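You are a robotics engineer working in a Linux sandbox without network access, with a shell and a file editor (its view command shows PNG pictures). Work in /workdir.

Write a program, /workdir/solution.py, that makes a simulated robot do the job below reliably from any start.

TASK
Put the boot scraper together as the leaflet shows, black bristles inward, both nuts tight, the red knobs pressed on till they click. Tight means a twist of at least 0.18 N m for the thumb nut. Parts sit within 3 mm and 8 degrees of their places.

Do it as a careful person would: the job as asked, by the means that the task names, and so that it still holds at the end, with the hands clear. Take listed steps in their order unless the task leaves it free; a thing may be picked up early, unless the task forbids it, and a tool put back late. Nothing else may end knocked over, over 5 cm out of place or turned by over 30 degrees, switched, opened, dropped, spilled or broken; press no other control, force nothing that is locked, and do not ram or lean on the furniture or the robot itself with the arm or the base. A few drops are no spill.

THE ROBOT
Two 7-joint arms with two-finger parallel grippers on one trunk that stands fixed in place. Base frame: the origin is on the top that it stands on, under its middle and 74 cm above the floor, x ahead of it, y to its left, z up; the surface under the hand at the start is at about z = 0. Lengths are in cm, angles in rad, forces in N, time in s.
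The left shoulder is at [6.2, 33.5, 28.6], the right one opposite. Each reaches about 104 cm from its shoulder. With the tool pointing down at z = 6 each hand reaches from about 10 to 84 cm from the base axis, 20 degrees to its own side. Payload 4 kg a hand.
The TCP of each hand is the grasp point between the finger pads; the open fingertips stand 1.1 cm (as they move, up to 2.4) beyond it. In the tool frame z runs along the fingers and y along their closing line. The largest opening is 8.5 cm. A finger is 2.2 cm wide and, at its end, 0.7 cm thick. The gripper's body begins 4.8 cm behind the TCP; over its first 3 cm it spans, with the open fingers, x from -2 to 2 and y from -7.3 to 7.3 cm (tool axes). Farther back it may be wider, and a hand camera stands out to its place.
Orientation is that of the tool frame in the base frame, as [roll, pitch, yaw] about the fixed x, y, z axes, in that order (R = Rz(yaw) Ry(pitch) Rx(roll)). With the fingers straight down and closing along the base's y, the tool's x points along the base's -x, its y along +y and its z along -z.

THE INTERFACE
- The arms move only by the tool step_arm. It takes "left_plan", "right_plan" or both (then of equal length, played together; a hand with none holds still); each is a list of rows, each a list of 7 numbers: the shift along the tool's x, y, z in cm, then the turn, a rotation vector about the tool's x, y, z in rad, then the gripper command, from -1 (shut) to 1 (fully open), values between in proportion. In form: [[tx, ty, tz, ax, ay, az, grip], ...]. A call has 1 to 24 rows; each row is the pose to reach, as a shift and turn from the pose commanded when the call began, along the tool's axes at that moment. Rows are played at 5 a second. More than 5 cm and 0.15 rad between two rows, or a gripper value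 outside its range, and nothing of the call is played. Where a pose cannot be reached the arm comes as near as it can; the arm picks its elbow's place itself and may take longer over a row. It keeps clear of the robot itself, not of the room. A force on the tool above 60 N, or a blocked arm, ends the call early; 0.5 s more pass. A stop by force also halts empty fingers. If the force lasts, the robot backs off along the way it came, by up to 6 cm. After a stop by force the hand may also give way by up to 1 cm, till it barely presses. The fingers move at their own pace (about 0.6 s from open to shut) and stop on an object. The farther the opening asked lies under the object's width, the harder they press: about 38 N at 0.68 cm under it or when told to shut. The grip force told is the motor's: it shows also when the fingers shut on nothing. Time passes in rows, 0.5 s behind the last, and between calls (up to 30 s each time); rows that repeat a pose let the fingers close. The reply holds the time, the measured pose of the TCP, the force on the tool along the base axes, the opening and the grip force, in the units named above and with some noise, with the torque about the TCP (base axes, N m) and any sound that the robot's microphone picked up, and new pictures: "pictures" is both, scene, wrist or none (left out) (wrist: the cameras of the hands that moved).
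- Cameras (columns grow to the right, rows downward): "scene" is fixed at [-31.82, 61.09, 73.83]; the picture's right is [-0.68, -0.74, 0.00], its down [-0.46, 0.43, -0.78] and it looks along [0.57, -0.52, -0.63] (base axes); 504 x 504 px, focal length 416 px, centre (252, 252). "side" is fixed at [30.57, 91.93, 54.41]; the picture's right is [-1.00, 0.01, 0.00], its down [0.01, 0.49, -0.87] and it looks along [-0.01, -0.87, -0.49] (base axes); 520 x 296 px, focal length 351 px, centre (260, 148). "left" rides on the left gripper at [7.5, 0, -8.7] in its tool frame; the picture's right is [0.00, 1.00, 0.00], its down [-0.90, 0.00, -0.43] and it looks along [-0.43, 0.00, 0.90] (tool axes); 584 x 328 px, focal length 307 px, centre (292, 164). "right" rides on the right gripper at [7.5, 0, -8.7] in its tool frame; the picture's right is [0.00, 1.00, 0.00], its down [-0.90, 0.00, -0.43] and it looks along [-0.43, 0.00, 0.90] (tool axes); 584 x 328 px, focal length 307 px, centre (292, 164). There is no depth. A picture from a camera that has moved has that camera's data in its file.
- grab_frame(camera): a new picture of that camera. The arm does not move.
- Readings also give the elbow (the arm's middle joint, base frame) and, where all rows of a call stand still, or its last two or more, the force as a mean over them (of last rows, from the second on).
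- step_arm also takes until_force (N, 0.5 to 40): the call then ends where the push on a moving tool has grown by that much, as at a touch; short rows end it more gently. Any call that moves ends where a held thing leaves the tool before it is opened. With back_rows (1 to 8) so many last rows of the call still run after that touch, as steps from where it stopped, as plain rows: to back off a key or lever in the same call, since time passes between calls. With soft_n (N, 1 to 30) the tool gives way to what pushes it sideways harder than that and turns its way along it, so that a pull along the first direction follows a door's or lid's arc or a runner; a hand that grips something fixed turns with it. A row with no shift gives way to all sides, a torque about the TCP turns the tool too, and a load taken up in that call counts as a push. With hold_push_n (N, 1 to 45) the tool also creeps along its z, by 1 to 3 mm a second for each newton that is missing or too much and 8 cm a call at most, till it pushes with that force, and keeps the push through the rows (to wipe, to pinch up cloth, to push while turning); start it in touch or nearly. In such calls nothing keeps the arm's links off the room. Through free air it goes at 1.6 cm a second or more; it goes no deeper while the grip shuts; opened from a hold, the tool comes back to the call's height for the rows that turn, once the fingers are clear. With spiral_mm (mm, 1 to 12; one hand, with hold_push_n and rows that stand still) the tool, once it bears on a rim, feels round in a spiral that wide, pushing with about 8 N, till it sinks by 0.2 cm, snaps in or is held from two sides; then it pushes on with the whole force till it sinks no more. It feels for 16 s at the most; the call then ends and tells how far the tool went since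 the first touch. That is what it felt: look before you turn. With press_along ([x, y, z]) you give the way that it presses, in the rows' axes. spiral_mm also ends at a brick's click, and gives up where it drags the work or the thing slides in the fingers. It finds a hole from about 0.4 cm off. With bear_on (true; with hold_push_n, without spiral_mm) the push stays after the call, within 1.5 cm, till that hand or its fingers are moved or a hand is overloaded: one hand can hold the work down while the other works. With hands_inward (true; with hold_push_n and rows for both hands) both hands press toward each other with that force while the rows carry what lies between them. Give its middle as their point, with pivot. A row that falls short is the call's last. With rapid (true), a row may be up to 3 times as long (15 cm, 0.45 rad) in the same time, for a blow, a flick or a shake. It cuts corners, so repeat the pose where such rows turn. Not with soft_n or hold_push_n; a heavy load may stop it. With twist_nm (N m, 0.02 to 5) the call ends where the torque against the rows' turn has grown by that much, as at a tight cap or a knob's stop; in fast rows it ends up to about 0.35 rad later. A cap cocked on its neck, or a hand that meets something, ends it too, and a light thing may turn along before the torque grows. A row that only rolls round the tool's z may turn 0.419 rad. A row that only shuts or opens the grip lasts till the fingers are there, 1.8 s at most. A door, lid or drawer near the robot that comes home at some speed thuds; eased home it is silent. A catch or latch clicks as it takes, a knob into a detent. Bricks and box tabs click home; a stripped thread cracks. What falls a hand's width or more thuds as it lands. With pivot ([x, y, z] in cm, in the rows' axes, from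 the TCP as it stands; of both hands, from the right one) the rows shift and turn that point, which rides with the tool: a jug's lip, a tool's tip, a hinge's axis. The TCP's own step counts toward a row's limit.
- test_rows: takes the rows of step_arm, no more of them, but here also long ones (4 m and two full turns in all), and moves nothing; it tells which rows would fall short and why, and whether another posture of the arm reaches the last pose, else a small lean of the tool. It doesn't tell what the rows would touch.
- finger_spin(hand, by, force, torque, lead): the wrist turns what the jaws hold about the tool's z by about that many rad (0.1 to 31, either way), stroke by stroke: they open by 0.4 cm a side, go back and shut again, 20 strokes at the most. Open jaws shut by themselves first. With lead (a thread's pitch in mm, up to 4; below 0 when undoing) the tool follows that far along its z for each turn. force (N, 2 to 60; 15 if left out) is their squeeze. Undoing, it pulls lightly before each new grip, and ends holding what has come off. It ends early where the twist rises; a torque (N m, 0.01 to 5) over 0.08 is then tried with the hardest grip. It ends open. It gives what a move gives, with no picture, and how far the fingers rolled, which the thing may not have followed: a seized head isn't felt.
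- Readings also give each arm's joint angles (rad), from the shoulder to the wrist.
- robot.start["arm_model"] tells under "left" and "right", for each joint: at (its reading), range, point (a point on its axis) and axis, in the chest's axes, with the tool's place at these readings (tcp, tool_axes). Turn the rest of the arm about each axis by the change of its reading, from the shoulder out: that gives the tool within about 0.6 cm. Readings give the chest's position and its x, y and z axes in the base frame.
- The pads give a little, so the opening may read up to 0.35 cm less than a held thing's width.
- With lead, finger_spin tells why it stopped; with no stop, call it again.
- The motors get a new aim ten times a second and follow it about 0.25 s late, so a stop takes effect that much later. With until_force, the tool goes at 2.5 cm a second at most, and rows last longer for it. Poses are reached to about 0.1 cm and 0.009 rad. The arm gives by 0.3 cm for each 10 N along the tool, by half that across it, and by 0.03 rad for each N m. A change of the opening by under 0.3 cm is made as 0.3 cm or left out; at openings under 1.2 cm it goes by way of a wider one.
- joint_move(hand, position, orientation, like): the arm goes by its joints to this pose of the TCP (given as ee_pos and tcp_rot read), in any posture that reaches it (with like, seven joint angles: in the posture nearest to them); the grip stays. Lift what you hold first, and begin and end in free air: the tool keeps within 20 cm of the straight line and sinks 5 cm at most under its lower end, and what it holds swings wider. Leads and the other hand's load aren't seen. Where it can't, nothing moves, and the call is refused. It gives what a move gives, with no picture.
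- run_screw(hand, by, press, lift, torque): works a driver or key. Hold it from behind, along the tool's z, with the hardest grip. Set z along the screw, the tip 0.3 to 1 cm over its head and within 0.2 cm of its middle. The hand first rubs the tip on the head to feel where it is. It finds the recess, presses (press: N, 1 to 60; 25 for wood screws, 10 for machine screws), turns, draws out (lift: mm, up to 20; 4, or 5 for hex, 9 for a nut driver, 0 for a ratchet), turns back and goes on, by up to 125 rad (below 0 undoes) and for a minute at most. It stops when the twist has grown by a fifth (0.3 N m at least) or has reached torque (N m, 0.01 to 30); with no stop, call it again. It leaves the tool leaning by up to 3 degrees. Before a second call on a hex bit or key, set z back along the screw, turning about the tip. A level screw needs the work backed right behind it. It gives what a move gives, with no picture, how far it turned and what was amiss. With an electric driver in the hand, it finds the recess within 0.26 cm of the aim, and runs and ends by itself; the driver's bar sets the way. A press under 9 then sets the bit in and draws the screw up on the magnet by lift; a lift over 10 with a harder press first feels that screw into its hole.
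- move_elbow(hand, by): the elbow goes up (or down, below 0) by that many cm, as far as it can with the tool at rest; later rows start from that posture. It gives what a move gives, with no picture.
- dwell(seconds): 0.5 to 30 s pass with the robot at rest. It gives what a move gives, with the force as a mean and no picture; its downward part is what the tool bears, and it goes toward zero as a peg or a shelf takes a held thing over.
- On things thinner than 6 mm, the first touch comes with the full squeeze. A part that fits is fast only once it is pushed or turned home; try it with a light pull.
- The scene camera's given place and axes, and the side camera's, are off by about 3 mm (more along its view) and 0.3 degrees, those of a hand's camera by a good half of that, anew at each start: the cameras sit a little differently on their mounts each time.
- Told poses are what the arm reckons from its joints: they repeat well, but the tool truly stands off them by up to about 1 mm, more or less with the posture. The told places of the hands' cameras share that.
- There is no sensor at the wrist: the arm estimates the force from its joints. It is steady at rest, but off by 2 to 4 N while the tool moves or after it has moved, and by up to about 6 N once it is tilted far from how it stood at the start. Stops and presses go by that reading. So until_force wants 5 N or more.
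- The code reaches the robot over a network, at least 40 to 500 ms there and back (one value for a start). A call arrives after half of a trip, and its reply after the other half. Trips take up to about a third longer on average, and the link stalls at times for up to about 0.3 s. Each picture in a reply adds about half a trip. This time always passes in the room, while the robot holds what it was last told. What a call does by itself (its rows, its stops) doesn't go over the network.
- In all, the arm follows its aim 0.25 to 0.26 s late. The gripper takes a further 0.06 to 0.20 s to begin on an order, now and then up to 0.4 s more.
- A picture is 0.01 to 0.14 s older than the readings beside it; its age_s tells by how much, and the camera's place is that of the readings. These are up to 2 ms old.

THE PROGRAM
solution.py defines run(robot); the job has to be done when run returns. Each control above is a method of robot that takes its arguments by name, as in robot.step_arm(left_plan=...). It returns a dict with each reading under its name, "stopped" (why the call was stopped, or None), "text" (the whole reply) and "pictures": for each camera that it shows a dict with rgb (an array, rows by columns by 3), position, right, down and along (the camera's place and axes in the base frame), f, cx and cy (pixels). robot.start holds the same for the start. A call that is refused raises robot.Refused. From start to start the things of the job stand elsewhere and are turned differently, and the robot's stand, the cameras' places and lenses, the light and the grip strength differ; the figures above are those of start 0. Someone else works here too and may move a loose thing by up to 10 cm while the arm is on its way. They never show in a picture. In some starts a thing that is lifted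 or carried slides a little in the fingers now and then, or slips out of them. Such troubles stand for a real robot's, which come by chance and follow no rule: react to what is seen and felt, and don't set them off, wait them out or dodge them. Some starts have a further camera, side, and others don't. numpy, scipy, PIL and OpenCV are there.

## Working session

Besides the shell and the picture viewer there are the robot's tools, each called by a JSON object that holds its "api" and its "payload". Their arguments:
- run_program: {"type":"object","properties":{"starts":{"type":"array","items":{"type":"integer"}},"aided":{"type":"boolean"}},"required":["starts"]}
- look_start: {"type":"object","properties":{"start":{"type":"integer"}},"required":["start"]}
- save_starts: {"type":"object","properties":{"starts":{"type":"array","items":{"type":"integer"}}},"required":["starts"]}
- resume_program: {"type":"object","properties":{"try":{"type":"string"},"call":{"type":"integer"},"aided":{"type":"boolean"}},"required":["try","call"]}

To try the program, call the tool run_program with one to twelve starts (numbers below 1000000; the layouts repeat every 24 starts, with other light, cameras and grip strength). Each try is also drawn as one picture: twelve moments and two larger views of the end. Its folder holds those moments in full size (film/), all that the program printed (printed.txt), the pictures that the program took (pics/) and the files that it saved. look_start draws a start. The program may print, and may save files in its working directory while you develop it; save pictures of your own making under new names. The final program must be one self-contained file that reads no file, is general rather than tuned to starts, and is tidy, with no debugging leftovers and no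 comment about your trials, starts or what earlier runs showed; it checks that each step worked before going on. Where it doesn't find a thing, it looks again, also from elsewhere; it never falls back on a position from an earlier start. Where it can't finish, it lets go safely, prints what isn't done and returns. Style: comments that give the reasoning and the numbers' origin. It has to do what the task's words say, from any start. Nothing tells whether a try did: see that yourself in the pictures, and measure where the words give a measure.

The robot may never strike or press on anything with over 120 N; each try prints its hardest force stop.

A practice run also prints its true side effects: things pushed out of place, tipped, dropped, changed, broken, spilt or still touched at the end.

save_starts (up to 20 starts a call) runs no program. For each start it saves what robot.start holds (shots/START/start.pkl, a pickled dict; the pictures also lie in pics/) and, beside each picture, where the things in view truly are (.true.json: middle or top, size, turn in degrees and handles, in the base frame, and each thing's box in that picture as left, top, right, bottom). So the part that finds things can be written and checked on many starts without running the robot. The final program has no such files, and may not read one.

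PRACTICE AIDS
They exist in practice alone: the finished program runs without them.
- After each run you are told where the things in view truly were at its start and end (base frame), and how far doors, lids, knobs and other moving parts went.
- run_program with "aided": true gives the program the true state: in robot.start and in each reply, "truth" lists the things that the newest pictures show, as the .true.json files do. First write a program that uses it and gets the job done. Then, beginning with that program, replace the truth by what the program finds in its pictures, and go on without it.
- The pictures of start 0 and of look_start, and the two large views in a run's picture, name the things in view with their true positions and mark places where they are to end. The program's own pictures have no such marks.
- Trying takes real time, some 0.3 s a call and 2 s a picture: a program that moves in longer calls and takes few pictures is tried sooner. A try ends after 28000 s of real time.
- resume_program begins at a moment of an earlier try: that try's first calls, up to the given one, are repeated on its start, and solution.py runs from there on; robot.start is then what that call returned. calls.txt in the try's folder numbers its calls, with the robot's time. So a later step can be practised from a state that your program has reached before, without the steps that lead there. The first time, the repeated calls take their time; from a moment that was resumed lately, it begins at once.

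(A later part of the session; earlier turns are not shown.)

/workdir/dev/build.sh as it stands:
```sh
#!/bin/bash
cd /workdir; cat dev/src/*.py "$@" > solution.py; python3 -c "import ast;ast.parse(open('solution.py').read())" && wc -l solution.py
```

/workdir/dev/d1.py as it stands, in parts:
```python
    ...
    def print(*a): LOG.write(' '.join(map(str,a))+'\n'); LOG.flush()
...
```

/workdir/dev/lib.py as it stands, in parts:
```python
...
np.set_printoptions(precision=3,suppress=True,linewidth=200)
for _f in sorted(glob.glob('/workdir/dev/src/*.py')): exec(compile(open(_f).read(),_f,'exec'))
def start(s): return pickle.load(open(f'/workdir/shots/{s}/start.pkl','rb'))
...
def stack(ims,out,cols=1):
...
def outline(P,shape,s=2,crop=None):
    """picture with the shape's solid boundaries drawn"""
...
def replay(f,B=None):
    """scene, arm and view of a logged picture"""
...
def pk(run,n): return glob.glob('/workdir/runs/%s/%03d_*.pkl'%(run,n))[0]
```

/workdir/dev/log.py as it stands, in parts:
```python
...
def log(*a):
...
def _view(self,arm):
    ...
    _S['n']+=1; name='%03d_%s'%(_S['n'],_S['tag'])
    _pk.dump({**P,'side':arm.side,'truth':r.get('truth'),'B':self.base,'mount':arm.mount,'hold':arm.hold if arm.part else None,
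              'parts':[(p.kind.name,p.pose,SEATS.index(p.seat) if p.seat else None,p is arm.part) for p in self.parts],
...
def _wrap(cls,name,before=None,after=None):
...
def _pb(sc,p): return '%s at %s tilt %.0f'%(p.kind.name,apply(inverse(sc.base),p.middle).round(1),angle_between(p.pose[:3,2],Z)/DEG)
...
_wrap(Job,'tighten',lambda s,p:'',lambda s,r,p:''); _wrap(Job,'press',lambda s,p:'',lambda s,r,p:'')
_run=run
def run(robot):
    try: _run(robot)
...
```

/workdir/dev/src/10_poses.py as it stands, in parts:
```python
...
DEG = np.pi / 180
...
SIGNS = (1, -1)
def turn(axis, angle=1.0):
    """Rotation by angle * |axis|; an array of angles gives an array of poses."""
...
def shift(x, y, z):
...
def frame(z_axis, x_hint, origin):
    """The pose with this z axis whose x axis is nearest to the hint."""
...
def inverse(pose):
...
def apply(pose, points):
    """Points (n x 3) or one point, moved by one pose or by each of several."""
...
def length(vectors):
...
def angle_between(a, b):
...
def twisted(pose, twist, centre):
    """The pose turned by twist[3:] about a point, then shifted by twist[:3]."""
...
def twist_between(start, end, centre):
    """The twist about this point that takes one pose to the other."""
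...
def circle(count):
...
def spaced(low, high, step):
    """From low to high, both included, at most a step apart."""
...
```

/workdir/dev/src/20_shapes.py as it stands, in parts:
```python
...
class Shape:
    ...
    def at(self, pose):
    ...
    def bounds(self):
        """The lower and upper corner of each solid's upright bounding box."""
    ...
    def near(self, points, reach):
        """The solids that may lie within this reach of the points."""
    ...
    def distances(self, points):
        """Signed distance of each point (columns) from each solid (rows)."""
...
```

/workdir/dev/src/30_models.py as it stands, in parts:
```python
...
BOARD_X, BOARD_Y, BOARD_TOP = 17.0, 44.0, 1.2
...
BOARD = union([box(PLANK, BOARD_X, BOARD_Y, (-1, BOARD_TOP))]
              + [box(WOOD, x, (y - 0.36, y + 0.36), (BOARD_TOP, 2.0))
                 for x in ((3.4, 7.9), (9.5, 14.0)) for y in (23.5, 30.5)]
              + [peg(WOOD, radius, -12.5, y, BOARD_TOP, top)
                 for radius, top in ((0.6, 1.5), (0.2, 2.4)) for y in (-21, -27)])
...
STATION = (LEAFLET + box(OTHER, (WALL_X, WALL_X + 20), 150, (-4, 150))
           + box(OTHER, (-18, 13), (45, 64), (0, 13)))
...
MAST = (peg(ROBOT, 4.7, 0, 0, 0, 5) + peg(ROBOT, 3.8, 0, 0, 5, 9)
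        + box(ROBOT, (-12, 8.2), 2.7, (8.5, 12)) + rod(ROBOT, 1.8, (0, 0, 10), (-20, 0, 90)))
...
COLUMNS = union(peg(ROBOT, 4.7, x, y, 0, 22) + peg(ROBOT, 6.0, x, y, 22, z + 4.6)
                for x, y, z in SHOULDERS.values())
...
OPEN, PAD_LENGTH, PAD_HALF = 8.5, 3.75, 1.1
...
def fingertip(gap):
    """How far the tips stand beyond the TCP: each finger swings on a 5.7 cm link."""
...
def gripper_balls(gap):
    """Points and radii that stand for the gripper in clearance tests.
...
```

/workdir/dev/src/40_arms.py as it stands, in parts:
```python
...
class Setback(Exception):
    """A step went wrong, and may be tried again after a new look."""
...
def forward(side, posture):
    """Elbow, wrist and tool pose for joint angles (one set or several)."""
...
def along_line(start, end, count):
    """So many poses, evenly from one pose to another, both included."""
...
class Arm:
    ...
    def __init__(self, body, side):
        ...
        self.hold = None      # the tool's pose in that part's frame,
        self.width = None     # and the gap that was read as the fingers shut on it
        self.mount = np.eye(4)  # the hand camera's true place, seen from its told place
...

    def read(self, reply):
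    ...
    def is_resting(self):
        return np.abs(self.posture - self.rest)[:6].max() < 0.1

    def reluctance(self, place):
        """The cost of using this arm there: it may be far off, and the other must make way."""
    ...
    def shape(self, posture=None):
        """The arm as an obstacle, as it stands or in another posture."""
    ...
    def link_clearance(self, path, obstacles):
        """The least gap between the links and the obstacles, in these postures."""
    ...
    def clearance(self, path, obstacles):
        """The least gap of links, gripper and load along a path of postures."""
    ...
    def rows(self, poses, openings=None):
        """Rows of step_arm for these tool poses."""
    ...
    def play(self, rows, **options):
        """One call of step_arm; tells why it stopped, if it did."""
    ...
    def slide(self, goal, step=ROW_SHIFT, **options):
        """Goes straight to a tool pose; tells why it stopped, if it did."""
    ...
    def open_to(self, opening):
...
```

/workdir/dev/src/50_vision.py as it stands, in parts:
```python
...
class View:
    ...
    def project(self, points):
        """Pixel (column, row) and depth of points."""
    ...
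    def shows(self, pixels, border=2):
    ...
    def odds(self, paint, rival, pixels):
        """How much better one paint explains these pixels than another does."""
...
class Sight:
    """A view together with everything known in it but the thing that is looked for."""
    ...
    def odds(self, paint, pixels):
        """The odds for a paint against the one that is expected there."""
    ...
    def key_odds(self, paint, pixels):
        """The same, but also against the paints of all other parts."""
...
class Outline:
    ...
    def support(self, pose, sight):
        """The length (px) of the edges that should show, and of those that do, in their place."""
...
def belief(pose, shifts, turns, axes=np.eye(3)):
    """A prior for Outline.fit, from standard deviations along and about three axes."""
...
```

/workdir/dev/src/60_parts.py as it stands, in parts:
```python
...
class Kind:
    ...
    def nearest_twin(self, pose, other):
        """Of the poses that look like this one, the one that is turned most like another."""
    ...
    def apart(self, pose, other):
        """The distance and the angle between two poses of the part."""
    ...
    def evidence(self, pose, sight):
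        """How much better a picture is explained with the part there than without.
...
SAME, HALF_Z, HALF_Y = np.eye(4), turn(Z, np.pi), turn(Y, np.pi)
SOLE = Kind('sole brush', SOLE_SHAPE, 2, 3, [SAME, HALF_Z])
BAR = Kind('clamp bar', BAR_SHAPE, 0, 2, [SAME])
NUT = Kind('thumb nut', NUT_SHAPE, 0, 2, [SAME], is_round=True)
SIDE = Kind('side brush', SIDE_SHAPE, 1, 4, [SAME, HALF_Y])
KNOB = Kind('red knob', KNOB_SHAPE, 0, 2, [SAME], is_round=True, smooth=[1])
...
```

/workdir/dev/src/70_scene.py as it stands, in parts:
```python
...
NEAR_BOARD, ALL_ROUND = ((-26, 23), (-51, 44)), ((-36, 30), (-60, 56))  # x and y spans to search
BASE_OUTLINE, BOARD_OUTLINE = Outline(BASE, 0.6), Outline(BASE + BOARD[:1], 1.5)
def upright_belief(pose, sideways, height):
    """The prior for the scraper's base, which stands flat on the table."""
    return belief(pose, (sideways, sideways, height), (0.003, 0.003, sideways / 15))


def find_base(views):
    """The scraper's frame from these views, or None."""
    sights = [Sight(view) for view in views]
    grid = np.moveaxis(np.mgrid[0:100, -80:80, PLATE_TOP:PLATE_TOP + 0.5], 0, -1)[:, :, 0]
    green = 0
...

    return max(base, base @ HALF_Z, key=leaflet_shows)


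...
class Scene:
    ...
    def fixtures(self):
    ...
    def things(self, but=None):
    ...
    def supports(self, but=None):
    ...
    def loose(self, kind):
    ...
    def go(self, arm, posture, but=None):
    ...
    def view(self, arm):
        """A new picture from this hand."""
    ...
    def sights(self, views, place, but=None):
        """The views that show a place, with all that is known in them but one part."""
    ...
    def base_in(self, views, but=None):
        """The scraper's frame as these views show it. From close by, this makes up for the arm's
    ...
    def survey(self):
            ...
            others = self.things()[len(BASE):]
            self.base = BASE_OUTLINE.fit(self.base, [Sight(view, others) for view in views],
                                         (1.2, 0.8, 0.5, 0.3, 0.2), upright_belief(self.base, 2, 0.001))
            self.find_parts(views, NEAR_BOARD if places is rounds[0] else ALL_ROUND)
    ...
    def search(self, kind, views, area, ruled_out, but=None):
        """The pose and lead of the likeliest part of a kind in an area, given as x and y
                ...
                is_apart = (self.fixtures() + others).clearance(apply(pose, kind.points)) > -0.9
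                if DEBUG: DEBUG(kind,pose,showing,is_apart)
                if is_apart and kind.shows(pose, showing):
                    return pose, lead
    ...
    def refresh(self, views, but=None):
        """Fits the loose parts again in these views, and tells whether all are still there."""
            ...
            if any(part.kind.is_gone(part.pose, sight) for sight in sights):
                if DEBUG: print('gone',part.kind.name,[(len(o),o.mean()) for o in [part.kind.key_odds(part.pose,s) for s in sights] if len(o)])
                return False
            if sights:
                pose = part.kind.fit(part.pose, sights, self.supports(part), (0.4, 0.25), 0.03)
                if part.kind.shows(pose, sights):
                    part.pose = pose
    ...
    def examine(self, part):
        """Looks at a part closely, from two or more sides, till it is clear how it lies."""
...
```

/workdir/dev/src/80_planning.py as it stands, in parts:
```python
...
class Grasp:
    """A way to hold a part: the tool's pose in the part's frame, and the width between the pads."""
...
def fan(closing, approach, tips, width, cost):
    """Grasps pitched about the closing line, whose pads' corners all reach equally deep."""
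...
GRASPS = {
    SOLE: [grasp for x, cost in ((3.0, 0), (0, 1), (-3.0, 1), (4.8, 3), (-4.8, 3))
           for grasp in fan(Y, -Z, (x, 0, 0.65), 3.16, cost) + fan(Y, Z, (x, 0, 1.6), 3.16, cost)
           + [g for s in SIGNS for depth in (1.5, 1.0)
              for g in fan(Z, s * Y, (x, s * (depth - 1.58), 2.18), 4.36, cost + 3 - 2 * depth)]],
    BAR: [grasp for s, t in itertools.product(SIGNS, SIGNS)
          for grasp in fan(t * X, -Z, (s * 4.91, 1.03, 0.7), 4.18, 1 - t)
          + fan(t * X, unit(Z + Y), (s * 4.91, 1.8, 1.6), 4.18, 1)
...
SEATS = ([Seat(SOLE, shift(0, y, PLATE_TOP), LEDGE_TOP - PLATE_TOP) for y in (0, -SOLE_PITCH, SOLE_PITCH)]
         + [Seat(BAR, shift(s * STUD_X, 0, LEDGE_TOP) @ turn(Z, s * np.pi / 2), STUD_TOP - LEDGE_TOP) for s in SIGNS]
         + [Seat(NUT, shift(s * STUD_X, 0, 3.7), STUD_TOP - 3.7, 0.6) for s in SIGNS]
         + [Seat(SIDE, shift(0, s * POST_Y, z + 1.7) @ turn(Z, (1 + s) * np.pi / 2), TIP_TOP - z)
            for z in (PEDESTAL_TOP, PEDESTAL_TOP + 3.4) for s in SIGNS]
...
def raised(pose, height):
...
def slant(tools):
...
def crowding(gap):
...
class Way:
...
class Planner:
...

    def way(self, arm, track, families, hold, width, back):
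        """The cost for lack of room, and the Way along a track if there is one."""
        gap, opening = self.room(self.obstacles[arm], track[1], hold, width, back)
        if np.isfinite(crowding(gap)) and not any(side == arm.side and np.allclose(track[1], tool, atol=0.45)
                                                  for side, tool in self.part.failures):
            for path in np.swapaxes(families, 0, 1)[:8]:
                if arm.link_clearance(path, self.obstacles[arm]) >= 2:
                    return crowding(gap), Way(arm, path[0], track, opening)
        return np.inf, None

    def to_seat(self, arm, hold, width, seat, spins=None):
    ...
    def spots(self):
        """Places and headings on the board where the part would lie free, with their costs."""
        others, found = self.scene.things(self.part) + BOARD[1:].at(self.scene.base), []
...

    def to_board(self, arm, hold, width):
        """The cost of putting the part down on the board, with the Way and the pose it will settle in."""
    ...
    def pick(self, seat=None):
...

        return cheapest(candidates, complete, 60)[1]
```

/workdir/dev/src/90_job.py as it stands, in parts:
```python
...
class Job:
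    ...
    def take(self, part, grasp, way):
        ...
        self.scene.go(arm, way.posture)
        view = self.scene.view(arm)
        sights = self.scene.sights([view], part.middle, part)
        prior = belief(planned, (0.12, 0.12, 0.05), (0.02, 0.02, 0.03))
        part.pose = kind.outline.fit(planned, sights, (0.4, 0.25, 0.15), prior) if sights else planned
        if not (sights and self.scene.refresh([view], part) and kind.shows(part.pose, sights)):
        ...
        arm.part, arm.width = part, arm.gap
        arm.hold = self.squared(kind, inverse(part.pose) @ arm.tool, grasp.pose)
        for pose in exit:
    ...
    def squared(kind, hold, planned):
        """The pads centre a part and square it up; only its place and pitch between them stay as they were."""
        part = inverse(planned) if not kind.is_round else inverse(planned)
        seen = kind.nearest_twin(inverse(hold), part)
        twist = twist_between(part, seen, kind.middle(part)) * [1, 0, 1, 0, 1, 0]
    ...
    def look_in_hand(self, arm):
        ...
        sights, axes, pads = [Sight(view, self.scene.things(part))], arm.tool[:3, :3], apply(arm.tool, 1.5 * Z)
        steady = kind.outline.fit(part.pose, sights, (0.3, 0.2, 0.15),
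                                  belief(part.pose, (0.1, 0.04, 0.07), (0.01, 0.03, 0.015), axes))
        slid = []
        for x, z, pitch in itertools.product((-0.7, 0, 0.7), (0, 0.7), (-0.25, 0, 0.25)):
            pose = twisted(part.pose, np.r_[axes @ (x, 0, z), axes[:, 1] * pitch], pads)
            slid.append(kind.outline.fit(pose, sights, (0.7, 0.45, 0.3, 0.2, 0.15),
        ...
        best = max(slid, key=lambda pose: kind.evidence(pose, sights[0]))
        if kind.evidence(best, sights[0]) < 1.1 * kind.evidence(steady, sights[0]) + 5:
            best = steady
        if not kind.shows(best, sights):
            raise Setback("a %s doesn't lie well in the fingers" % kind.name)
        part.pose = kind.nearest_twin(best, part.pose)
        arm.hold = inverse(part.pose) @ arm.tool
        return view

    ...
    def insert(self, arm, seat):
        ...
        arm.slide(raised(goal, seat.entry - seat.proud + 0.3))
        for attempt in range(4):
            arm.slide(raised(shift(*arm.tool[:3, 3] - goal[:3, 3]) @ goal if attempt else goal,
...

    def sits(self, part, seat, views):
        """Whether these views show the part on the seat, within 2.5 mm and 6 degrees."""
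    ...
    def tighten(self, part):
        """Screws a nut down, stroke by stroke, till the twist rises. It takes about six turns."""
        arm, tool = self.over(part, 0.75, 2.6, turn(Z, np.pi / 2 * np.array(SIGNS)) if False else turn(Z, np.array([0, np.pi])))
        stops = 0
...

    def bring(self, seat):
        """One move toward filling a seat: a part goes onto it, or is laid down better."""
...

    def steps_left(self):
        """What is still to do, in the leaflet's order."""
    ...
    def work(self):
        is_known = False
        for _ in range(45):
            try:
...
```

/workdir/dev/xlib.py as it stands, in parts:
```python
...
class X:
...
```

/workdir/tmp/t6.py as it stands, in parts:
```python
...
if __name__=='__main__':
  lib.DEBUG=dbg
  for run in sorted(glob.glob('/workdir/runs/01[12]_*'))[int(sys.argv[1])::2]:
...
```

View /workdir/tmp/v.png

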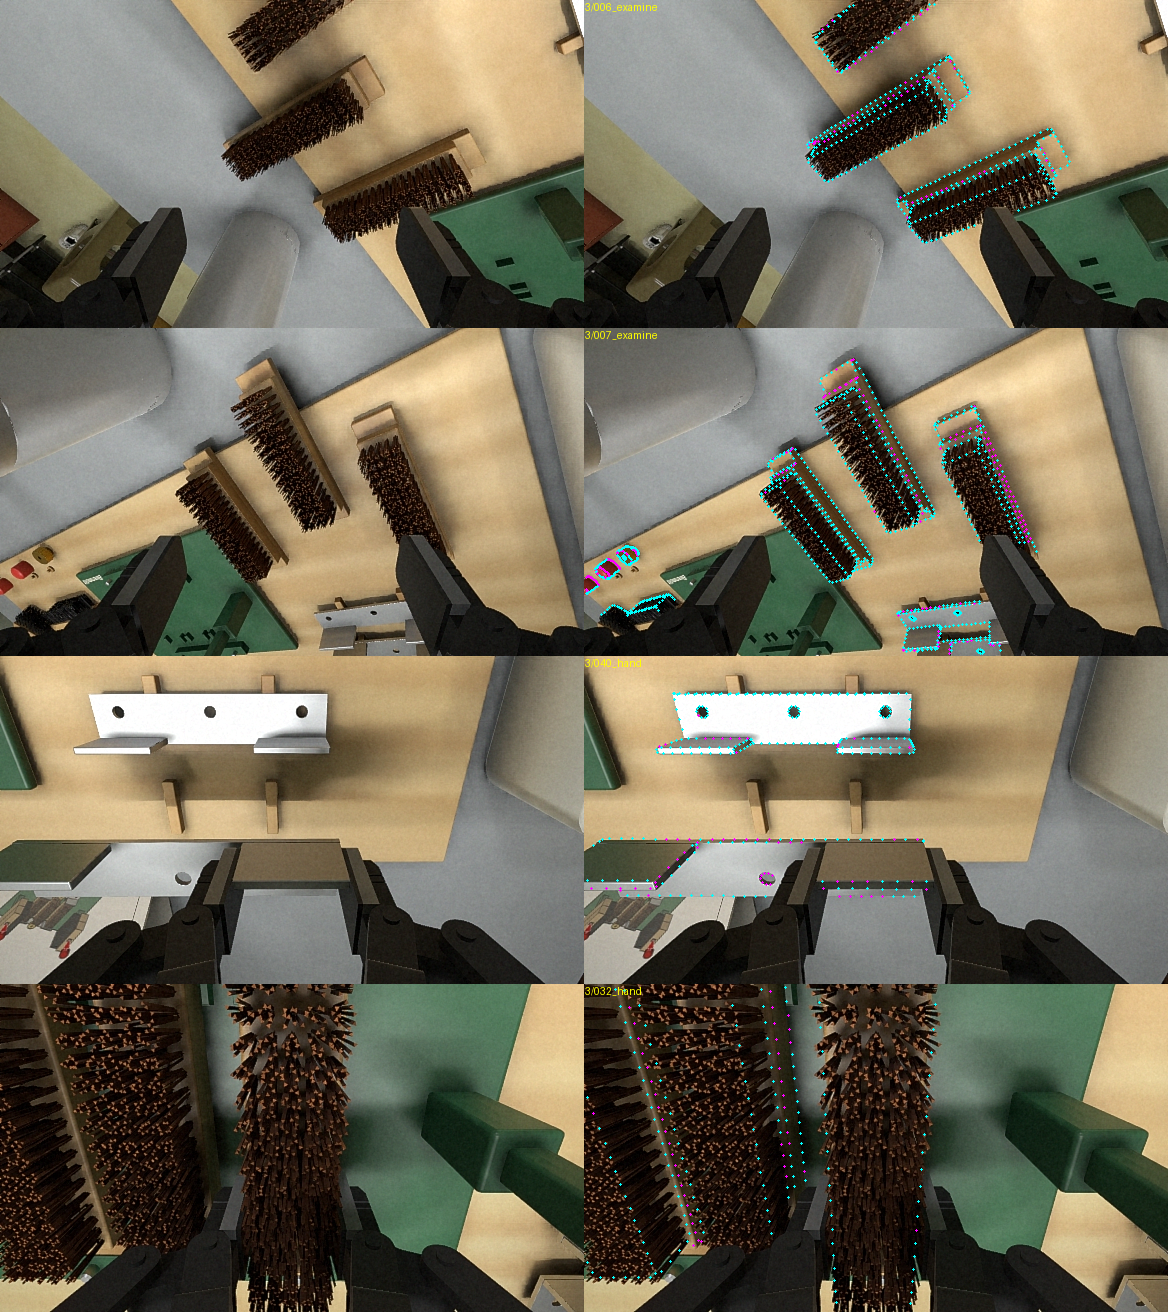

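```bash
cd /workdir; python3 - <<'E'
def sub(f,*pairs):
    p='/workdir/dev/src/'+f; s=open(p).read()
    for a,b in pairs:
        assert s.count(a)==1,(f,s.count(a),a)
        s=s.replace(a,b)
    open(p,'w').write(s)
open('/workdir/dev/ed.py','w').write('''def sub(f,*pairs):
    p='/workdir/dev/src/'+f if '/' not in f else f; s=open(p).read()
    for a,b in pairs:
        assert s.count(a)==1,(f,s.count(a),a)
        s=s.replace(a,b)
    open(p,'w').write(s)
def between(f,a,b,new):
    """replace from the start of a up to (not including) b"""
    p='/workdir/dev/src/'+f if '/' not in f else f; s=open(p).read()
    assert s.count(a)==1,(f,s.count(a),a); i=s.index(a); j=s.index(b,i+len(a)) if b else len(s)
    open(p,'w').write(s[:i]+new+s[j:])
''')
sub('70_scene.py',
("""    return belief(pose, (sideways, sideways, height), (0.003, 0.003, sideways / 15))
""","""    return belief(pose, (sideways, sideways, height), (0.003, 0.003, sideways / 15))


def levelled(pose):
    \"\"\"The pose set flat on the table, which is the plane z = 0 that the robot stands on.\"\"\"
    return frame(Z, pose[:3, 0], (pose[0, 3], pose[1, 3], 0))
"""),
("    return max(base, base @ HALF_Z, key=leaflet_shows)","    return levelled(max(base, base @ HALF_Z, key=leaflet_shows))"),
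("""            self.base = BASE_OUTLINE.fit(self.base, [Sight(view, others) for view in views],
                                         (1.2, 0.8, 0.5, 0.3, 0.2), upright_belief(self.base, 2, 0.001))""",
"""            self.base = levelled(BASE_OUTLINE.fit(self.base, [Sight(view, others) for view in views],
                                                  (1.2, 0.8, 0.5, 0.3, 0.2), upright_belief(self.base, 2, 0.05)))"""),
("""                pose = part.kind.fit(part.pose, sights, self.supports(part), (0.4, 0.25), 0.03)
""","""                prior = belief(part.pose, (0.2, 0.2, 0.03), (0.01, 0.01, 0.04))
                pose = part.kind.outline.fit(part.pose, sights, (0.4, 0.25), prior)
"""))
sub('40_arms.py',
("        return np.abs(self.posture - self.rest)[:6].max() < 0.1","""        (elbow, wrist, tool), (rest_elbow, rest_wrist, rest_tool) = (forward(self.side, q) for q in (self.posture, self.rest))
        return length([elbow - rest_elbow, wrist - rest_wrist, (tool - rest_tool)[:3, 3]]).max() < 4"""),
("""        self.width = None     # and""","""        self.first_hold = None  # the same as it was taken, or after it last slid,
        self.width = None     # and"""))
sub('80_planning.py',
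("((3.0, 0), (0, 1), (-3.0, 1), (4.8, 3), (-4.8, 3))","((-3.0, 0), (-1.5, 1.5), (3.0, 3), (-4.8, 3), (4.8, 5))"),
("4.18, 1 - t)","4.18, 2 + 2 * t)"),
("""        return cheapest(candidates, complete, 60)[1]
""","""        return cheapest(candidates, complete, 60)[1]

    def shove(self):
        \"\"\"The Way to push the part into the open with shut fingers, and its pose then; or None.\"\"\"
        pose, middle = self.part.pose, self.part.middle
        cloud = apply(pose, self.kind.points)
        floor = cloud[:, 2].min()
        others = (self.scene.fixtures() + self.scene.things(self.part)).near(cloud, 12)
        body = cloud[cloud[:, 2] > floor + 0.4]
        walls = others[others.bounds()[1][:, 2] > floor + 0.4]

        def gaps(push):
            return walls.distances(body + push).min(0, initial=3)

        candidates, hold = [], Grasp(Y, -Z, (0, 0, 0), 0).pose
        for heading in levelled(pose) @ turn(Z, circle(12 if self.kind.is_round else 4)):
            along = heading[:3, 0]
            behind = np.max((middle - cloud) @ along)
            push = along * max(3.5, 0.9 * behind)
            x, y, _ = apply(inverse(self.scene.base), middle + push)
            is_free = min(gaps(push * part).min() for part in (0.25, 0.5, 0.75, 1)) > min(0, gaps(0).min()) - 0.3
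            gain = gaps(push).mean() - gaps(0).mean()
            if is_free and gain > 0.03 and all(low < v < high for v, (low, high) in zip((x, y), NEAR_BOARD)):
                # The fingers push with their flank, 0.5 cm over the floor, from 0.8 cm behind the part.
                reach = along * (behind + PAD_HALF + 0.8)
                tips = shift(*(middle - reach)[:2], floor + 0.5) @ frame(Z, along, (0, 0, 0))
                tools = tips @ turn(Y, np.array([0, -0.35]))[:, None] @ turn(Z, circle(2)) @ hold
                tools = tools.reshape(-1, 4, 4)
                ends = shift(*push + 0.8 * along) @ tools
                tracks = np.stack([tools @ shift(0, 0, -STANDOFF), tools, ends, raised(shift(*-along / 2) @ ends, 6)], 1)
                candidates += [(cost - 20 * gain + arm.reluctance(middle) + 8 * slant(tools[k]), arm, tracks[k], families, push)
                               for arm in self.scene.body.arms for cost, k, families in self.reaches(arm, tracks)]

        def complete(arm, track, families, push):
            points, radii = gripper_balls(0)
            obstacles = self.obstacles[arm]
            gap = min((obstacles + self.part.shape).clearance(apply(along_line(*track[:2], 5), points), radii),
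                      obstacles.clearance(apply(along_line(*track[1:3], 8), points), radii))
            posture = self.free_posture(arm, track, families)
            if posture is None:
                return np.inf, None
            return crowding(gap), (Way(arm, posture, track, 0), shift(*push) @ pose)

        return cheapest(candidates, complete)[1]
"""),
("""        if np.isfinite(crowding(gap)) and not any(side == arm.side and np.allclose(track[1], tool, atol=0.45)
                                                  for side, tool in self.part.failures):
            for path in np.swapaxes(families, 0, 1)[:8]:
                if arm.link_clearance(path, self.obstacles[arm]) >= 2:
                    return crowding(gap), Way(arm, path[0], track, opening)
        return np.inf, None
""","""        posture = self.free_posture(arm, track, families) if np.isfinite(crowding(gap)) else None
        return (np.inf, None) if posture is None else (crowding(gap), Way(arm, posture, track, opening))
"""),
("""    def way(self, arm,""","""    def free_posture(self, arm, track, families):
        \"\"\"The posture from which the links stay clear along a track that hasn't failed before, or None.\"\"\"
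        if any(side == arm.side and np.allclose(track[1], tool, atol=0.45) for side, tool in self.part.failures):
            return None
        return next((path[0] for path in np.swapaxes(families, 0, 1)[:8]
                     if arm.link_clearance(path, self.obstacles[arm]) >= 2), None)

    def way(self, arm,"""))
exec(open('/workdir/dev/ed.py').read())
sub('90_job.py',
("        arm.hold = self.squared(","        arm.hold = arm.first_hold = self.squared("),
("        part = inverse(planned) if not kind.is_round else inverse(planned)\n","        part = inverse(planned)\n"),
("""        steady = kind.outline.fit(part.pose, sights, (0.3, 0.2, 0.15),
                                  belief(part.pose, (0.1, 0.04, 0.07), (0.01, 0.03, 0.015), axes))
""","""        expected = arm.tool @ inverse(arm.first_hold)
        steady = kind.outline.fit(expected, sights, (0.3, 0.2, 0.15),
                                  belief(expected, (0.08, 0.03, 0.05), (0.01, 0.015, 0.01), axes))
"""),
("twisted(part.pose, np.r_[axes","twisted(expected, np.r_[axes"),
("""        if kind.evidence(best, sights[0]) < 1.1 * kind.evidence(steady, sights[0]) + 5:
            best = steady
        if not kind.shows(best, sights):
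            raise Setback("a %s doesn't lie well in the fingers" % kind.name)
        part.pose = kind.nearest_twin(best, part.pose)
        arm.hold = inverse(part.pose) @ arm.tool
""","""        has_slid = kind.evidence(best, sights[0]) > 1.1 * kind.evidence(steady, sights[0]) + 15
        if DEBUG: DEBUG(kind, sights, steady, best, axes)
        part.pose = kind.nearest_twin(best if has_slid else steady, expected)
        arm.hold = inverse(part.pose) @ arm.tool
        if has_slid:
            arm.first_hold = arm.hold
"""),
("""        view = self.scene.view(arm)
        if any(Sight(view).odds(PLANK, view.project(settled[None, :3, 3])[0]) < -9):
            raise Setback('the spot is taken')
""",""),
("turn(Z, np.pi / 2 * np.array(SIGNS)) if False else turn(Z, np.array([0, np.pi]))","turn(Z, circle(2))"))
between('90_job.py',"        for attempt in range(4):","    def sits(","""        for attempt in range(3):
            arm.slide(raised(arm.tool, -0.3 - (arm.tool - goal)[2, 3]), 0.35, until_force=TOUCH)
            down = (-arm.tool[2, :3]).tolist()
            arm.play(arm.rows([arm.tool] * 5), hold_push_n=10, press_along=down)
            if (arm.tool - goal)[2, 3] > 0.4:
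                arm.play(arm.rows([arm.tool] * 3), hold_push_n=12, press_along=down, spiral_mm=3)
            if (arm.tool - goal)[2, 3] <= 0.4:
                arm.slide(raised(arm.tool, 0.05))
                return True
        return False

""")
between('90_job.py',"    def bring(self, seat):","    def steps_left","""    def move(self, part, seat=None):
        \"\"\"Takes a part to a seat, or else to a free spot; tells whether it could be grasped for that.\"\"\"
        plan = Planner(self.scene, part).pick(seat)
        if plan:
            arm = plan[1].arm
            self.take(part, *plan)
            self.look_in_hand(arm)
            self.fit(arm, seat) if seat else self.put_down(arm)
        return bool(plan)

    def shove(self, part):
        \"\"\"Pushes a part into the open; tells whether there was a way to.\"\"\"
        plan = Planner(self.scene, part).shove()
        if plan:
            way, pose = plan
            way.arm.open_to(0)
            self.scene.go(way.arm, way.posture)
            if not self.scene.refresh([self.scene.view(way.arm)]):
                raise Setback('something has been moved')
            part.failures.append((way.arm.side, way.tool))
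            if way.arm.slide(way.tool, 0.8, until_force=12):
                way.arm.slide(way.start)
                raise Setback('the fingers met something beside a ' + part.kind.name)
            way.arm.slide(way.exit[0], 0.5, until_force=12)
            way.arm.slide(shift(*(way.exit[1] - way.exit[0])[:3, 3]) @ way.arm.tool, 1.0, until_force=15)
            part.pose = pose
        return bool(plan)

    def bring(self, seat):
        \"\"\"One move toward filling a seat: a part goes onto it, or is laid down better, or gets room.\"\"\"
        parts = sorted(self.scene.loose(seat.kind), key=lambda part: (len(part.failures), -abs(part.pose[2, 2])))
        for part in parts:
            self.scene.examine(part)
            if self.move(part, seat) or self.move(part):
                return
        for part in parts:
            if self.shove(part):
                return
            cloud = apply(part.pose, part.kind.points)
            for other in [other for other in self.scene.parts if other.seat is None and other not in parts
                          and other.shape.clearance(cloud, enough=5) < 4]:
                self.scene.examine(other)
                if self.move(other) or self.shove(other):
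                    return
        raise Setback("no %s can be %s" % (seat.kind.name, 'grasped' if parts else 'found'))

""")
sub('90_job.py',("""        is_known = False
        for _ in range(45):""","""        is_known, setbacks = False, 0
        for _ in range(45):
            if setbacks > 4: return"""),("                is_known = False\n","                is_known = False; setbacks += 1\n"))
sub('70_scene.py',("                if DEBUG: DEBUG(kind,pose,showing,is_apart)\n",""),("""                if DEBUG: print('gone',part.kind.name,[(len(o),o.mean()) for o in [part.kind.key_odds(part.pose,s) for s in sights] if len(o)])\n""",""))
sub('/workdir/dev/log.py',("_run=run\n","""_wrap(Job,'shove',lambda s,p:_pb(s.scene,p),lambda s,r,p:r); _wrap(Job,'move',None,None)
def DEBUG(kind,sights,steady,best,axes):
    t=twist_between(steady,kind.nearest_twin(best,steady),kind.middle(steady)); e,f=kind.outline.support(steady,sights[0])
    log('   hand: ev %.0f/%.0f edges %.2f of %.0f key %.1f shows %s slid by'%(kind.evidence(steady,sights[0]),kind.evidence(best,sights[0]),f/(e+20),e,np.r_[kind.key_odds(steady,sights[0]),0].mean(),kind.shows(steady,sights)),t[:3]@axes,t[3:]@axes/DEG)
_run=run
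"""),("'hold':arm.hold if arm.part else None,","'hold':arm.hold if arm.part else None,'first':arm.first_hold,"))
E
cat > tmp/p2.py <<'E'
from p1 import *
sc=world(4); s=sc.loose(SOLE); s[0].pose=shift(0.1,3,0)@s[0].pose
for p in s:
    pl=Planner(sc,p); t0=time.time(); r=pl.shove(); print(p.middle,bool(pl.pick(SEATS[1])),bool(pl.pick()),r and (r[0].arm.side,r[0].tool[:3,3],slant(r[0].tool)/DEG,r[1][:3,3]-p.pose[:3,3]),time.time()-t0)
    if r: old=p.pose; p.pose=r[1]; print('   then',bool(Planner(sc,p).pick(SEATS[1])),bool(Planner(sc,p).pick())); p.pose=old
# the misread sole, and the doubted one
B=shift(34,16,0)
V=[replay(pk('013_start3',n),B) for n in (6,7)]; sc=V[0][1]; part=min(sc.parts,key=lambda p:length(p.middle-(19.8,44.3,3.4)))
for p in sc.parts: p.pose=shift(0,0,.1)@p.pose
r=sc.search(SOLE,[v[3] for v in V],((-26,-2),(16,40)),[],part); print(SOLE.middle(r[0]),angle_between(r[0][:3,2],Z)/DEG,r[1])
r=sc.search(SOLE,[v[3] for v in V],((-26.3,-2),(16.4,40)),[],part); print(SOLE.middle(r[0]),angle_between(r[0][:3,2],Z)/DEG,r[1])
S=sc.sights([v[3] for v in V],part.middle,part); print(sum(SOLE.evidence(r[0],s) for s in S))
for n in (33,34,35,36):
    P,sc,arm,v=replay(pk('013_start3',n),B); part=min(sc.parts,key=lambda p:length(p.middle-(34,21,4.6)))
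    for p in sc.parts:
        if p.seat: p.pose=B@p.seat.pose
    base=sc.base_in([v],part); e=base@SEATS[2].pose; S=sc.sights([v],SOLE.middle(e),part)
    pose=SOLE.outline.fit(e,S,(0.6,0.4,0.25,0.15),belief(e,(.1,.1,.5),(.06,)*3)); print(n,twist_between(B,base,B[:3,3]),twist_between(e,pose,SOLE.middle(e)),SOLE.outline.support(pose,S[0]),SOLE.shows(pose,S))
E
cd tmp; python3 p2.py; cd ..; dev/build.sh dev/log.py
```

```text
[27.1  25.    3.38] False False None 1.4264166355133057
[27.   29.    3.38] False False ('right', array([36.33 , 29.   ,  4.104]), np.float64(0.00011459347208369784), array([-6.687,  0.   ,  0.   ])) 1.3435704708099365
   then False False
[27.   36.    3.38] True True None 2.000101327896118
[19.769 44.328  3.288] 0.6831279046632462 1155.7203881659743
[19.77  44.332  3.298] 0.7280150810121505 1006.2998151344395
1782.0408759029983
33 [-0.036  0.035 -0.075 -0.006 -0.001 -0.002] [-0.084 -0.045  0.4    0.001 -0.007  0.006] (np.float64(917.6476783166161), np.float64(847.6595648134321)) True
34 [ 0.065 -0.019 -0.053 -0.003 -0.004 -0.003] [-0.022  0.13  -0.16   0.134  0.073 -0.002] (np.float64(1175.6614342886264), np.float64(818.1030069940177)) True
35 [ 0.02  -0.107 -0.094 -0.005  0.001  0.004] [-0.084  0.101 -0.052  0.017 -0.026 -0.01 ] (np.float64(1022.5852680708747), np.float64(916.4178657796929)) True
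36 [ 0.019  0.118 -0.075  0.004 -0.003  0.   ] [-0.059 -0.047  0.023 -0.008 -0.004  0.014] (np.float64(1179.568300949665), np.float64(1003.6403501372959)) True
2045 solution.py
```

```bash
cd /workdir/tmp; cat > p3.py <<'E'
from p1 import *
sc=world(4); s=sc.loose(SOLE); s[0].pose=shift(0.1,3,0)@s[0].pose
p=s[1]; p.pose=shift(-6.7,0,0)@p.pose; pl=Planner(sc,p)
for arm in sc.body.arms:
  for g in GRASPS[SOLE]:
    for tool in p.pose@pl.spins@g.pose:
      if slant(tool)<56*DEG and abs(tool[2,1])<.4 and apply(tool,fingertip(3.16)*Z)[0]<18:
        b=tool@shift(0,0,-7); tr=np.array([[b,tool,raised(tool,1),raised(b,1)]]); r=pl.reaches(arm,tr)
        print(arm.side[0],tool[:3,3],tool[:3,2],tool[0,0].round(),'room',np.round(pl.room(pl.obstacles[arm],tool,g.pose,g.width,-7*tool[:3,2]),2),r and (round(r[0][0],1),[round(arm.link_clearance(q,pl.obstacles[arm]),1) for q in np.swapaxes(r[0][2],0,1)[:8]]))
E
python3 p3.py | grep -v "room \[-" | head -40
```

```text
l [18.095 29.     4.411] [-0.342  0.    -0.94 ] -1.0 room [0.65 4.56] []
l [18.095 29.     4.411] [-0.342  0.    -0.94 ] 1.0 room [0.65 4.56] []
l [16.833 29.     4.385] [-0.574  0.    -0.819] -1.0 room [0.72 4.56] (np.float64(2.4), [3.0, 3.0, 3.0, 3.0, 3.0, 3.0, 3.0, 3.0])
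l [16.295 29.     4.411] [-0.342  0.    -0.94 ] 1.0 room [0.72 4.56] []
l [16.833 29.     4.385] [-0.574  0.    -0.819] 1.0 room [0.42 4.56] (np.float64(2.5), [3.0, 3.0, 3.0, 3.0, 3.0, 3.0, 3.0, 3.0])
r [18.095 29.     4.411] [-0.342  0.    -0.94 ] -1.0 room [0.65 4.56] (np.float64(1.8), [3.0, 3.0, 3.0, 3.0, 3.0, 3.0, 3.0, 3.0])
r [18.095 29.     4.411] [-0.342  0.    -0.94 ] 1.0 room [0.65 4.56] (np.float64(0.9), [3.0, 3.0, 3.0, 3.0, 3.0, 3.0, 3.0, 3.0])
r [16.833 29.     4.385] [-0.574  0.    -0.819] -1.0 room [0.72 4.56] (np.float64(2.0), [3.0, 3.0, 3.0, 3.0, 3.0, 3.0, 3.0, 3.0])
r [16.295 29.     4.411] [-0.342  0.    -0.94 ] 1.0 room [0.72 4.56] (np.float64(0.9), [3.0, 3.0, 3.0, 3.0, 3.0, 3.0, 3.0, 3.0])
r [16.833 29.     4.385] [-0.574  0.    -0.819] 1.0 room [0.42 4.56] (np.float64(1.0), [3.0, 3.0, 3.0, 3.0, 3.0, 3.0, 3.0, 3.0])
```

```bash
cd /workdir/tmp; cat > p3.py <<'E'
from p1 import *
sc=world(4); s=sc.loose(SOLE); s[0].pose=shift(0.1,3,0)@s[0].pose
p=s[1]; r=Planner(sc,p).shove(); print(r[1]); p.pose=r[1]; pl=Planner(sc,p)
import lib
w=Planner.way
def way(self,arm,track,f,hold,width,back):
    r=w(self,arm,track,f,hold,width,back)
    if track[1,0,3]<19 and track[1,1,3]>25: print(arm.side,track[1,:3,3],r[0],self.room(self.obstacles[arm],track[1],hold,width,back))
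    return r
Planner.way=way
print(pl.pick(SEATS[1]))
E
python3 p3.py | head -40
```

```text
[[ 1.     0.     0.    20.313]
 [ 0.     1.     0.    29.   ]
 [ 0.     0.     1.     1.2  ]
 [ 0.     0.     0.     1.   ]]
right [17.313 29.     4.175] inf (-2.5299496259183236, 3.16)
right [16.518 29.     4.411] inf (-5.068998233484169, 3.16)
right [18.108 29.     4.411] 0 (0.6535019830270348, np.float64(4.5600000000000005))
right [18.813 29.     4.175] inf (-1.4692937665559156, 3.16)
right [17.313 29.     4.175] inf (-0.24852265457496525, np.float64(4.5600000000000005))
right [18.018 29.     4.411] inf (-4.973379874678404, 3.16)
right [15.513 29.     4.175] inf (-3.6065229841257302, 3.16)
right [16.518 29.     4.411] inf (-5.504311931973699, 3.16)
right [18.108 29.     4.411] 0 (0.6535019830270348, np.float64(4.5600000000000005))
right [14.718 29.     4.411] inf (-5.068998233484169, 3.16)
right [15.513 29.     4.175] inf (-0.5746168807042036, 3.16)
right [16.308 29.     4.411] inf (-0.7191127465013718, 3.16)
right [14.718 29.     4.411] inf (-5.068405939743136, 3.16)
right [16.308 29.     4.411] 0 (0.7199999999976976, np.float64(4.5600000000000005))
None
```

```bash
cd /workdir/tmp; cat >> p3.py <<'E'
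Planner.way=w
arm=sc.body.arms[1]
for g in GRASPS[SOLE]:
    if slant(g.pose)<.4 and g.pose[0,3]<-2:
        tools=sc.base@SEATS[1].pose@pl.spins@g.pose
        print(g.pose[:3,3],pl.to_seat(arm,g.pose,g.width,SEATS[1])[0],[pl.room(pl.obstacles[arm],t,g.pose,g.width,3.2*Z) for t in tools],pl.to_board(arm,g.pose,g.width)[0],len(pl.spots))
E
python3 p3.py | tail -7
```

```text
[-3.     0.     2.975] 1.4887846767089121 [(0.40449213655774596, np.float64(4.5600000000000005)), (0.4044921365577495, np.float64(4.5600000000000005))] inf 0
[-2.205  0.     3.211] inf [(-0.13440877845219615, 3.16), (-0.13440877845219615, 3.16)] inf 0
[-3.795  0.     3.211] 3.058578307331139 [(0.4442280410818164, np.float64(4.0600000000000005)), (0.4442280410818231, np.float64(4.0600000000000005))] inf 0
[-2.295  0.     3.211] 2.6704691803508607 [(0.6535019830270353, np.float64(4.5600000000000005)), (0.6535019830270353, np.float64(4.5600000000000005))] inf 0
[-4.8    0.     2.975] inf [(0.06011562638191449, 3.16), (0.0601156263819136, 3.16)] inf 0
[-4.005  0.     3.211] inf [(-0.13440877845219615, 3.16), (-0.13440877845219615, 3.16)] inf 0
[-5.595  0.     3.211] inf [(0.060102112153514686, 3.16), (0.0601021121535138, 3.16)] inf 0
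```

```bash
cd /workdir; python3 - <<'E'
exec(open('/workdir/dev/ed.py').read())
between('80_planning.py','''        """Places and headings on the board''',"    def to_board(",'''        """Places and headings on the board or the table where the part would lie free, with their costs."""
        base, found = self.scene.base, []
        others = self.scene.things(self.part) + (BOARD[1:] + STATION).at(base) + MAST + COLUMNS
        half, breadth = self.kind.outline.radius - 1.5, np.ptp(self.kind.points[:, 1]) / 2
        for x, y, heading in itertools.product(np.arange(-27, 28, 3), np.arange(-42, 43, 3), circle(12)):
            spot = shift(x, y, 0) @ turn(Z, heading)
            spine = apply(spot, np.outer(spaced(-half, half, 2), X))
            past_edge = np.max(np.abs(spine[:, :2]) - (BOARD_X, BOARD_Y), 1)
            if past_edge.max() < -breadth - 1 or past_edge.min() > breadth + 2.5:
                level = BOARD_TOP if past_edge.max() < 0 else 0
                gap = others.clearance(apply(base, spine + (level + 0.5) * Z), breadth, 7)
                if gap > 2.3:
                    found.append((0.15 * (7 - gap) ** 2 + 0.03 * np.hypot(x, y) + (0 if level else 1.5),
                                  base @ raised(spot, level)))
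        return sorted(found, key=lambda entry: entry[0])[:300]

''')
sub('80_planning.py',("for grasp in fan(Y, -Z, (x, 0, 0.65), 3.16, cost) + fan(Y, Z, (x, 0, 1.6), 3.16, cost)",
"for grasp in fan(Y, -Z, (x, 0, 0.65), 3.16, cost) + fan(Y, -Z, (x, 0, 1.05), 3.16, cost + 1.5)\n           + fan(Y, Z, (x, 0, 1.6), 3.16, cost)"))
E
cd tmp; python3 p2.py | head -5; sed -i 's/^lib_dbg.*//; s/  lib.DEBUG=dbg//' t6.py; (python3 t6.py 0 > a0.txt &  python3 t6.py 1 > a1.txt; wait); cat a0.txt a1.txt
```

```text
[27.1  25.    3.38] False False None 2.6229631900787354
[27.   29.    3.38] False False ('right', array([36.33 , 29.   ,  4.104]), np.float64(0.00011459347208369784), array([-6.687,  0.   ,  0.   ])) 2.4625184535980225
   then False True
[27.   36.    3.38] True True None 3.3169915676116943
[19.769 44.328  3.288] 0.6831279046632462 1155.7203881659743
/011_start0 5 missing [0, 0, 0, 0, 0] time 8
/011_start2 5 missing [0, 0, 0, 0, 0] time 9
   * thumb n 1 [ 0.52 -0.23  0.92] 68/25
     sole br | [ 0.08  0.01 -0.26] 0/0 lead 1037 r 1.00 
/012_start1 5 missing [0, 0, 0, 0, 0] time 8
   * sole br 2 [-0.13  1.31  0.18] 2/0
012_start18 5 missing [0, 0, 0, 0, 0] time 9
     clamp b | [-0.16 -0.04 -0.15] 0/0 lead 143 r 1.00 
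012_start23 5 missing [0, 0, 0, 0, 0] time 9
   * sole br 3 [-0.6  -0.13  0.2 ] 3/0
/012_start6 5 missing [0, 1, 0, 0, 0] time 10
011_start14 4 missing [0, 2, 0, 0, 0] time 8
   * sole br 3 [-0.51  0.33 -0.07] 0/0
   * red kno 4 [ 0.04 -0.07  0.01] 4/180
   * red kno 2 [0.46 1.02 0.48] 67/0
   * thumb n 4 [0.17 0.32 0.47] 145/0
011_start22 4 missing [0, 1, 0, 0, 1] time 8
   * red kno 1 [0.74 0.38 1.07] 94/87
   * red kno 1 [0.3  0.38 0.47] 34/0
   * thumb n 2 [0.36 0.24 0.72] 115/0
012_start14 5 missing [0, 1, 0, 0, 0] time 11
   * sole br 4 [-0.5   0.13 -0.  ] 1/0
   * sole br 4 [-0.46  0.34  0.39] 4/0
   * thumb n 4 [0.18 0.22 0.25] 29/0
012_start22 5 missing [0, 0, 0, 0, 0] time 8
/012_start5 5 missing [0, 0, 0, 0, 0] time 9
     sole br | [-0.08  0.13 -0.24] 2/0 lead 1160 r 1.00 
/012_start7 5 missing [0, 0, 0, 0, 0] time 9
```

```bash
cd /workdir; python3 - <<'E'
exec(open('/workdir/dev/ed.py').read())
sub('60_parts.py',("2, 3, [SAME, HALF_Z])","2, 3, [SAME, HALF_Z], smooth=[2])"),("1, 4, [SAME, HALF_Y])","1, 4, [SAME, HALF_Y], smooth=[1])"))
E
cd tmp; (python3 t6.py 0 > a0.txt &  python3 t6.py 1 > a1.txt; wait); cat a0.txt a1.txt | grep -v "kno\|thumb"; python3 p2.py | tail -7
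```

```text
/011_start0 5 missing [0, 0, 0, 0, 0] time 9
/011_start2 5 missing [0, 0, 0, 0, 0] time 9
     sole br | [ 0.08 -0.02 -0.21] 0/0 lead 876 r 1.00 
/012_start1 5 missing [0, 0, 0, 0, 0] time 8
   * sole br 2 [-0.13  1.64  0.23] 2/0
012_start18 5 missing [0, 0, 0, 0, 0] time 9
     clamp b | [-0.16 -0.04 -0.15] 0/0 lead 143 r 1.00 
012_start23 5 missing [0, 0, 0, 0, 0] time 10
   * sole br 2 [-0.59 -0.05  0.13] 1/0
   * sole br 3 [-0.6  -0.14  0.21] 2/0
/012_start6 5 missing [0, 1, 0, 0, 0] time 11
     sole br | [ 0.18  0.17 -0.26] 0/6 lead 883 r 1.00 
011_start14 4 missing [0, 2, 0, 0, 0] time 9
   * sole br 3 [-0.47  0.08  0.22] 3/0
   * sole br 3 [-0.51  0.33 -0.04] 0/0
011_start22 4 missing [0, 1, 0, 0, 1] time 8
   * side br 0 [-1.25 -0.29  0.15] 2/0
012_start14 5 missing [0, 1, 0, 0, 0] time 12
   * sole br 4 [-0.5   0.13  0.  ] 1/0
   * sole br 4 [-0.47  0.34  0.36] 3/0
012_start22 5 missing [0, 0, 0, 0, 0] time 8
/012_start5 5 missing [0, 0, 0, 0, 0] time 10
   * sole br 4 [-0.6   0.03  0.12] 1/0
     sole br | [-0.07  0.12 -0.22] 2/0 lead 1127 r 1.00 
/012_start7 5 missing [0, 0, 0, 0, 0] time 9
[19.752 44.295  3.2  ] 0.3095917763689686 1139.9780271736238
[19.77  44.33   3.295] 0.7481336327928093 922.0122587624398
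1719.7949596440812
33 [-0.036  0.035 -0.075 -0.006 -0.001 -0.002] [-0.084 -0.045  0.4    0.001 -0.007  0.006] (np.float64(917.6476783166161), np.float64(847.6595648134321)) True
34 [ 0.065 -0.019 -0.053 -0.003 -0.004 -0.003] [-0.032  0.169 -0.169  0.111  0.065 -0.007] (np.float64(988.9370014197526), np.float64(683.4338159817191)) True
35 [ 0.02  -0.107 -0.094 -0.005  0.001  0.004] [-0.077  0.089 -0.038  0.014 -0.021 -0.007] (np.float64(812.101998716388), np.float64(731.8079833881759)) True
36 [ 0.019  0.118 -0.075  0.004 -0.003  0.   ] [-0.06  -0.047  0.028 -0.007 -0.005  0.014] (np.float64(1004.8726343746212), np.float64(845.7840803857696)) True
```

```bash
cd /workdir; python3 - <<'E'
exec(open('/workdir/dev/ed.py').read())
between('90_job.py',"    def sits(","    def confirm(",'''    def sits(self, part, seat, views):
        """Whether these views show the part on the seat, and no better higher up or askew."""
        kind, base = part.kind, self.scene.base_in(views, part)
        expected = kind.nearest_twin(raised(base @ seat.pose, 0 if part.is_home else seat.proud), part.pose)
        sights, middle = self.scene.sights(views, kind.middle(expected), part), kind.middle(expected)
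        if not sights:
            return False
        seated = kind.outline.fit(expected, sights, (0.3, 0.2, 0.15), belief(expected, (0.08,) * 3, (0.02,) * 3))
        rivals = []
        for rise, tilt in [(0.5, 0 * Z), (1.0, 0 * Z)] + [(0.5, s * axis * 0.15) for s in SIGNS for axis in (X, Y)]:
            pose = twisted(expected, np.r_[rise * Z, tilt], middle)
            pose = kind.outline.fit(pose, sights, (0.5, 0.3, 0.2, 0.15), belief(pose, (0.2, 0.2, 0.3), (0.1,) * 3))
            distance, angle = kind.apart(pose, expected)
            if distance > 0.35 or angle > 8 * DEG:
                rivals.append(pose)
        evidence = [sum(kind.evidence(pose, sight) for sight in sights) for pose in [seated] + rivals]
        if DEBUG: log('   sits: ev', np.array(evidence).round(), kind.shows(seated, sights), twist_between(expected, seated, middle))
        return kind.shows(seated, sights) and max(evidence) < 1.1 * evidence[0] + 15

''')
E
dev/build.sh dev/log.py
```

```text
2058 solution.py
```

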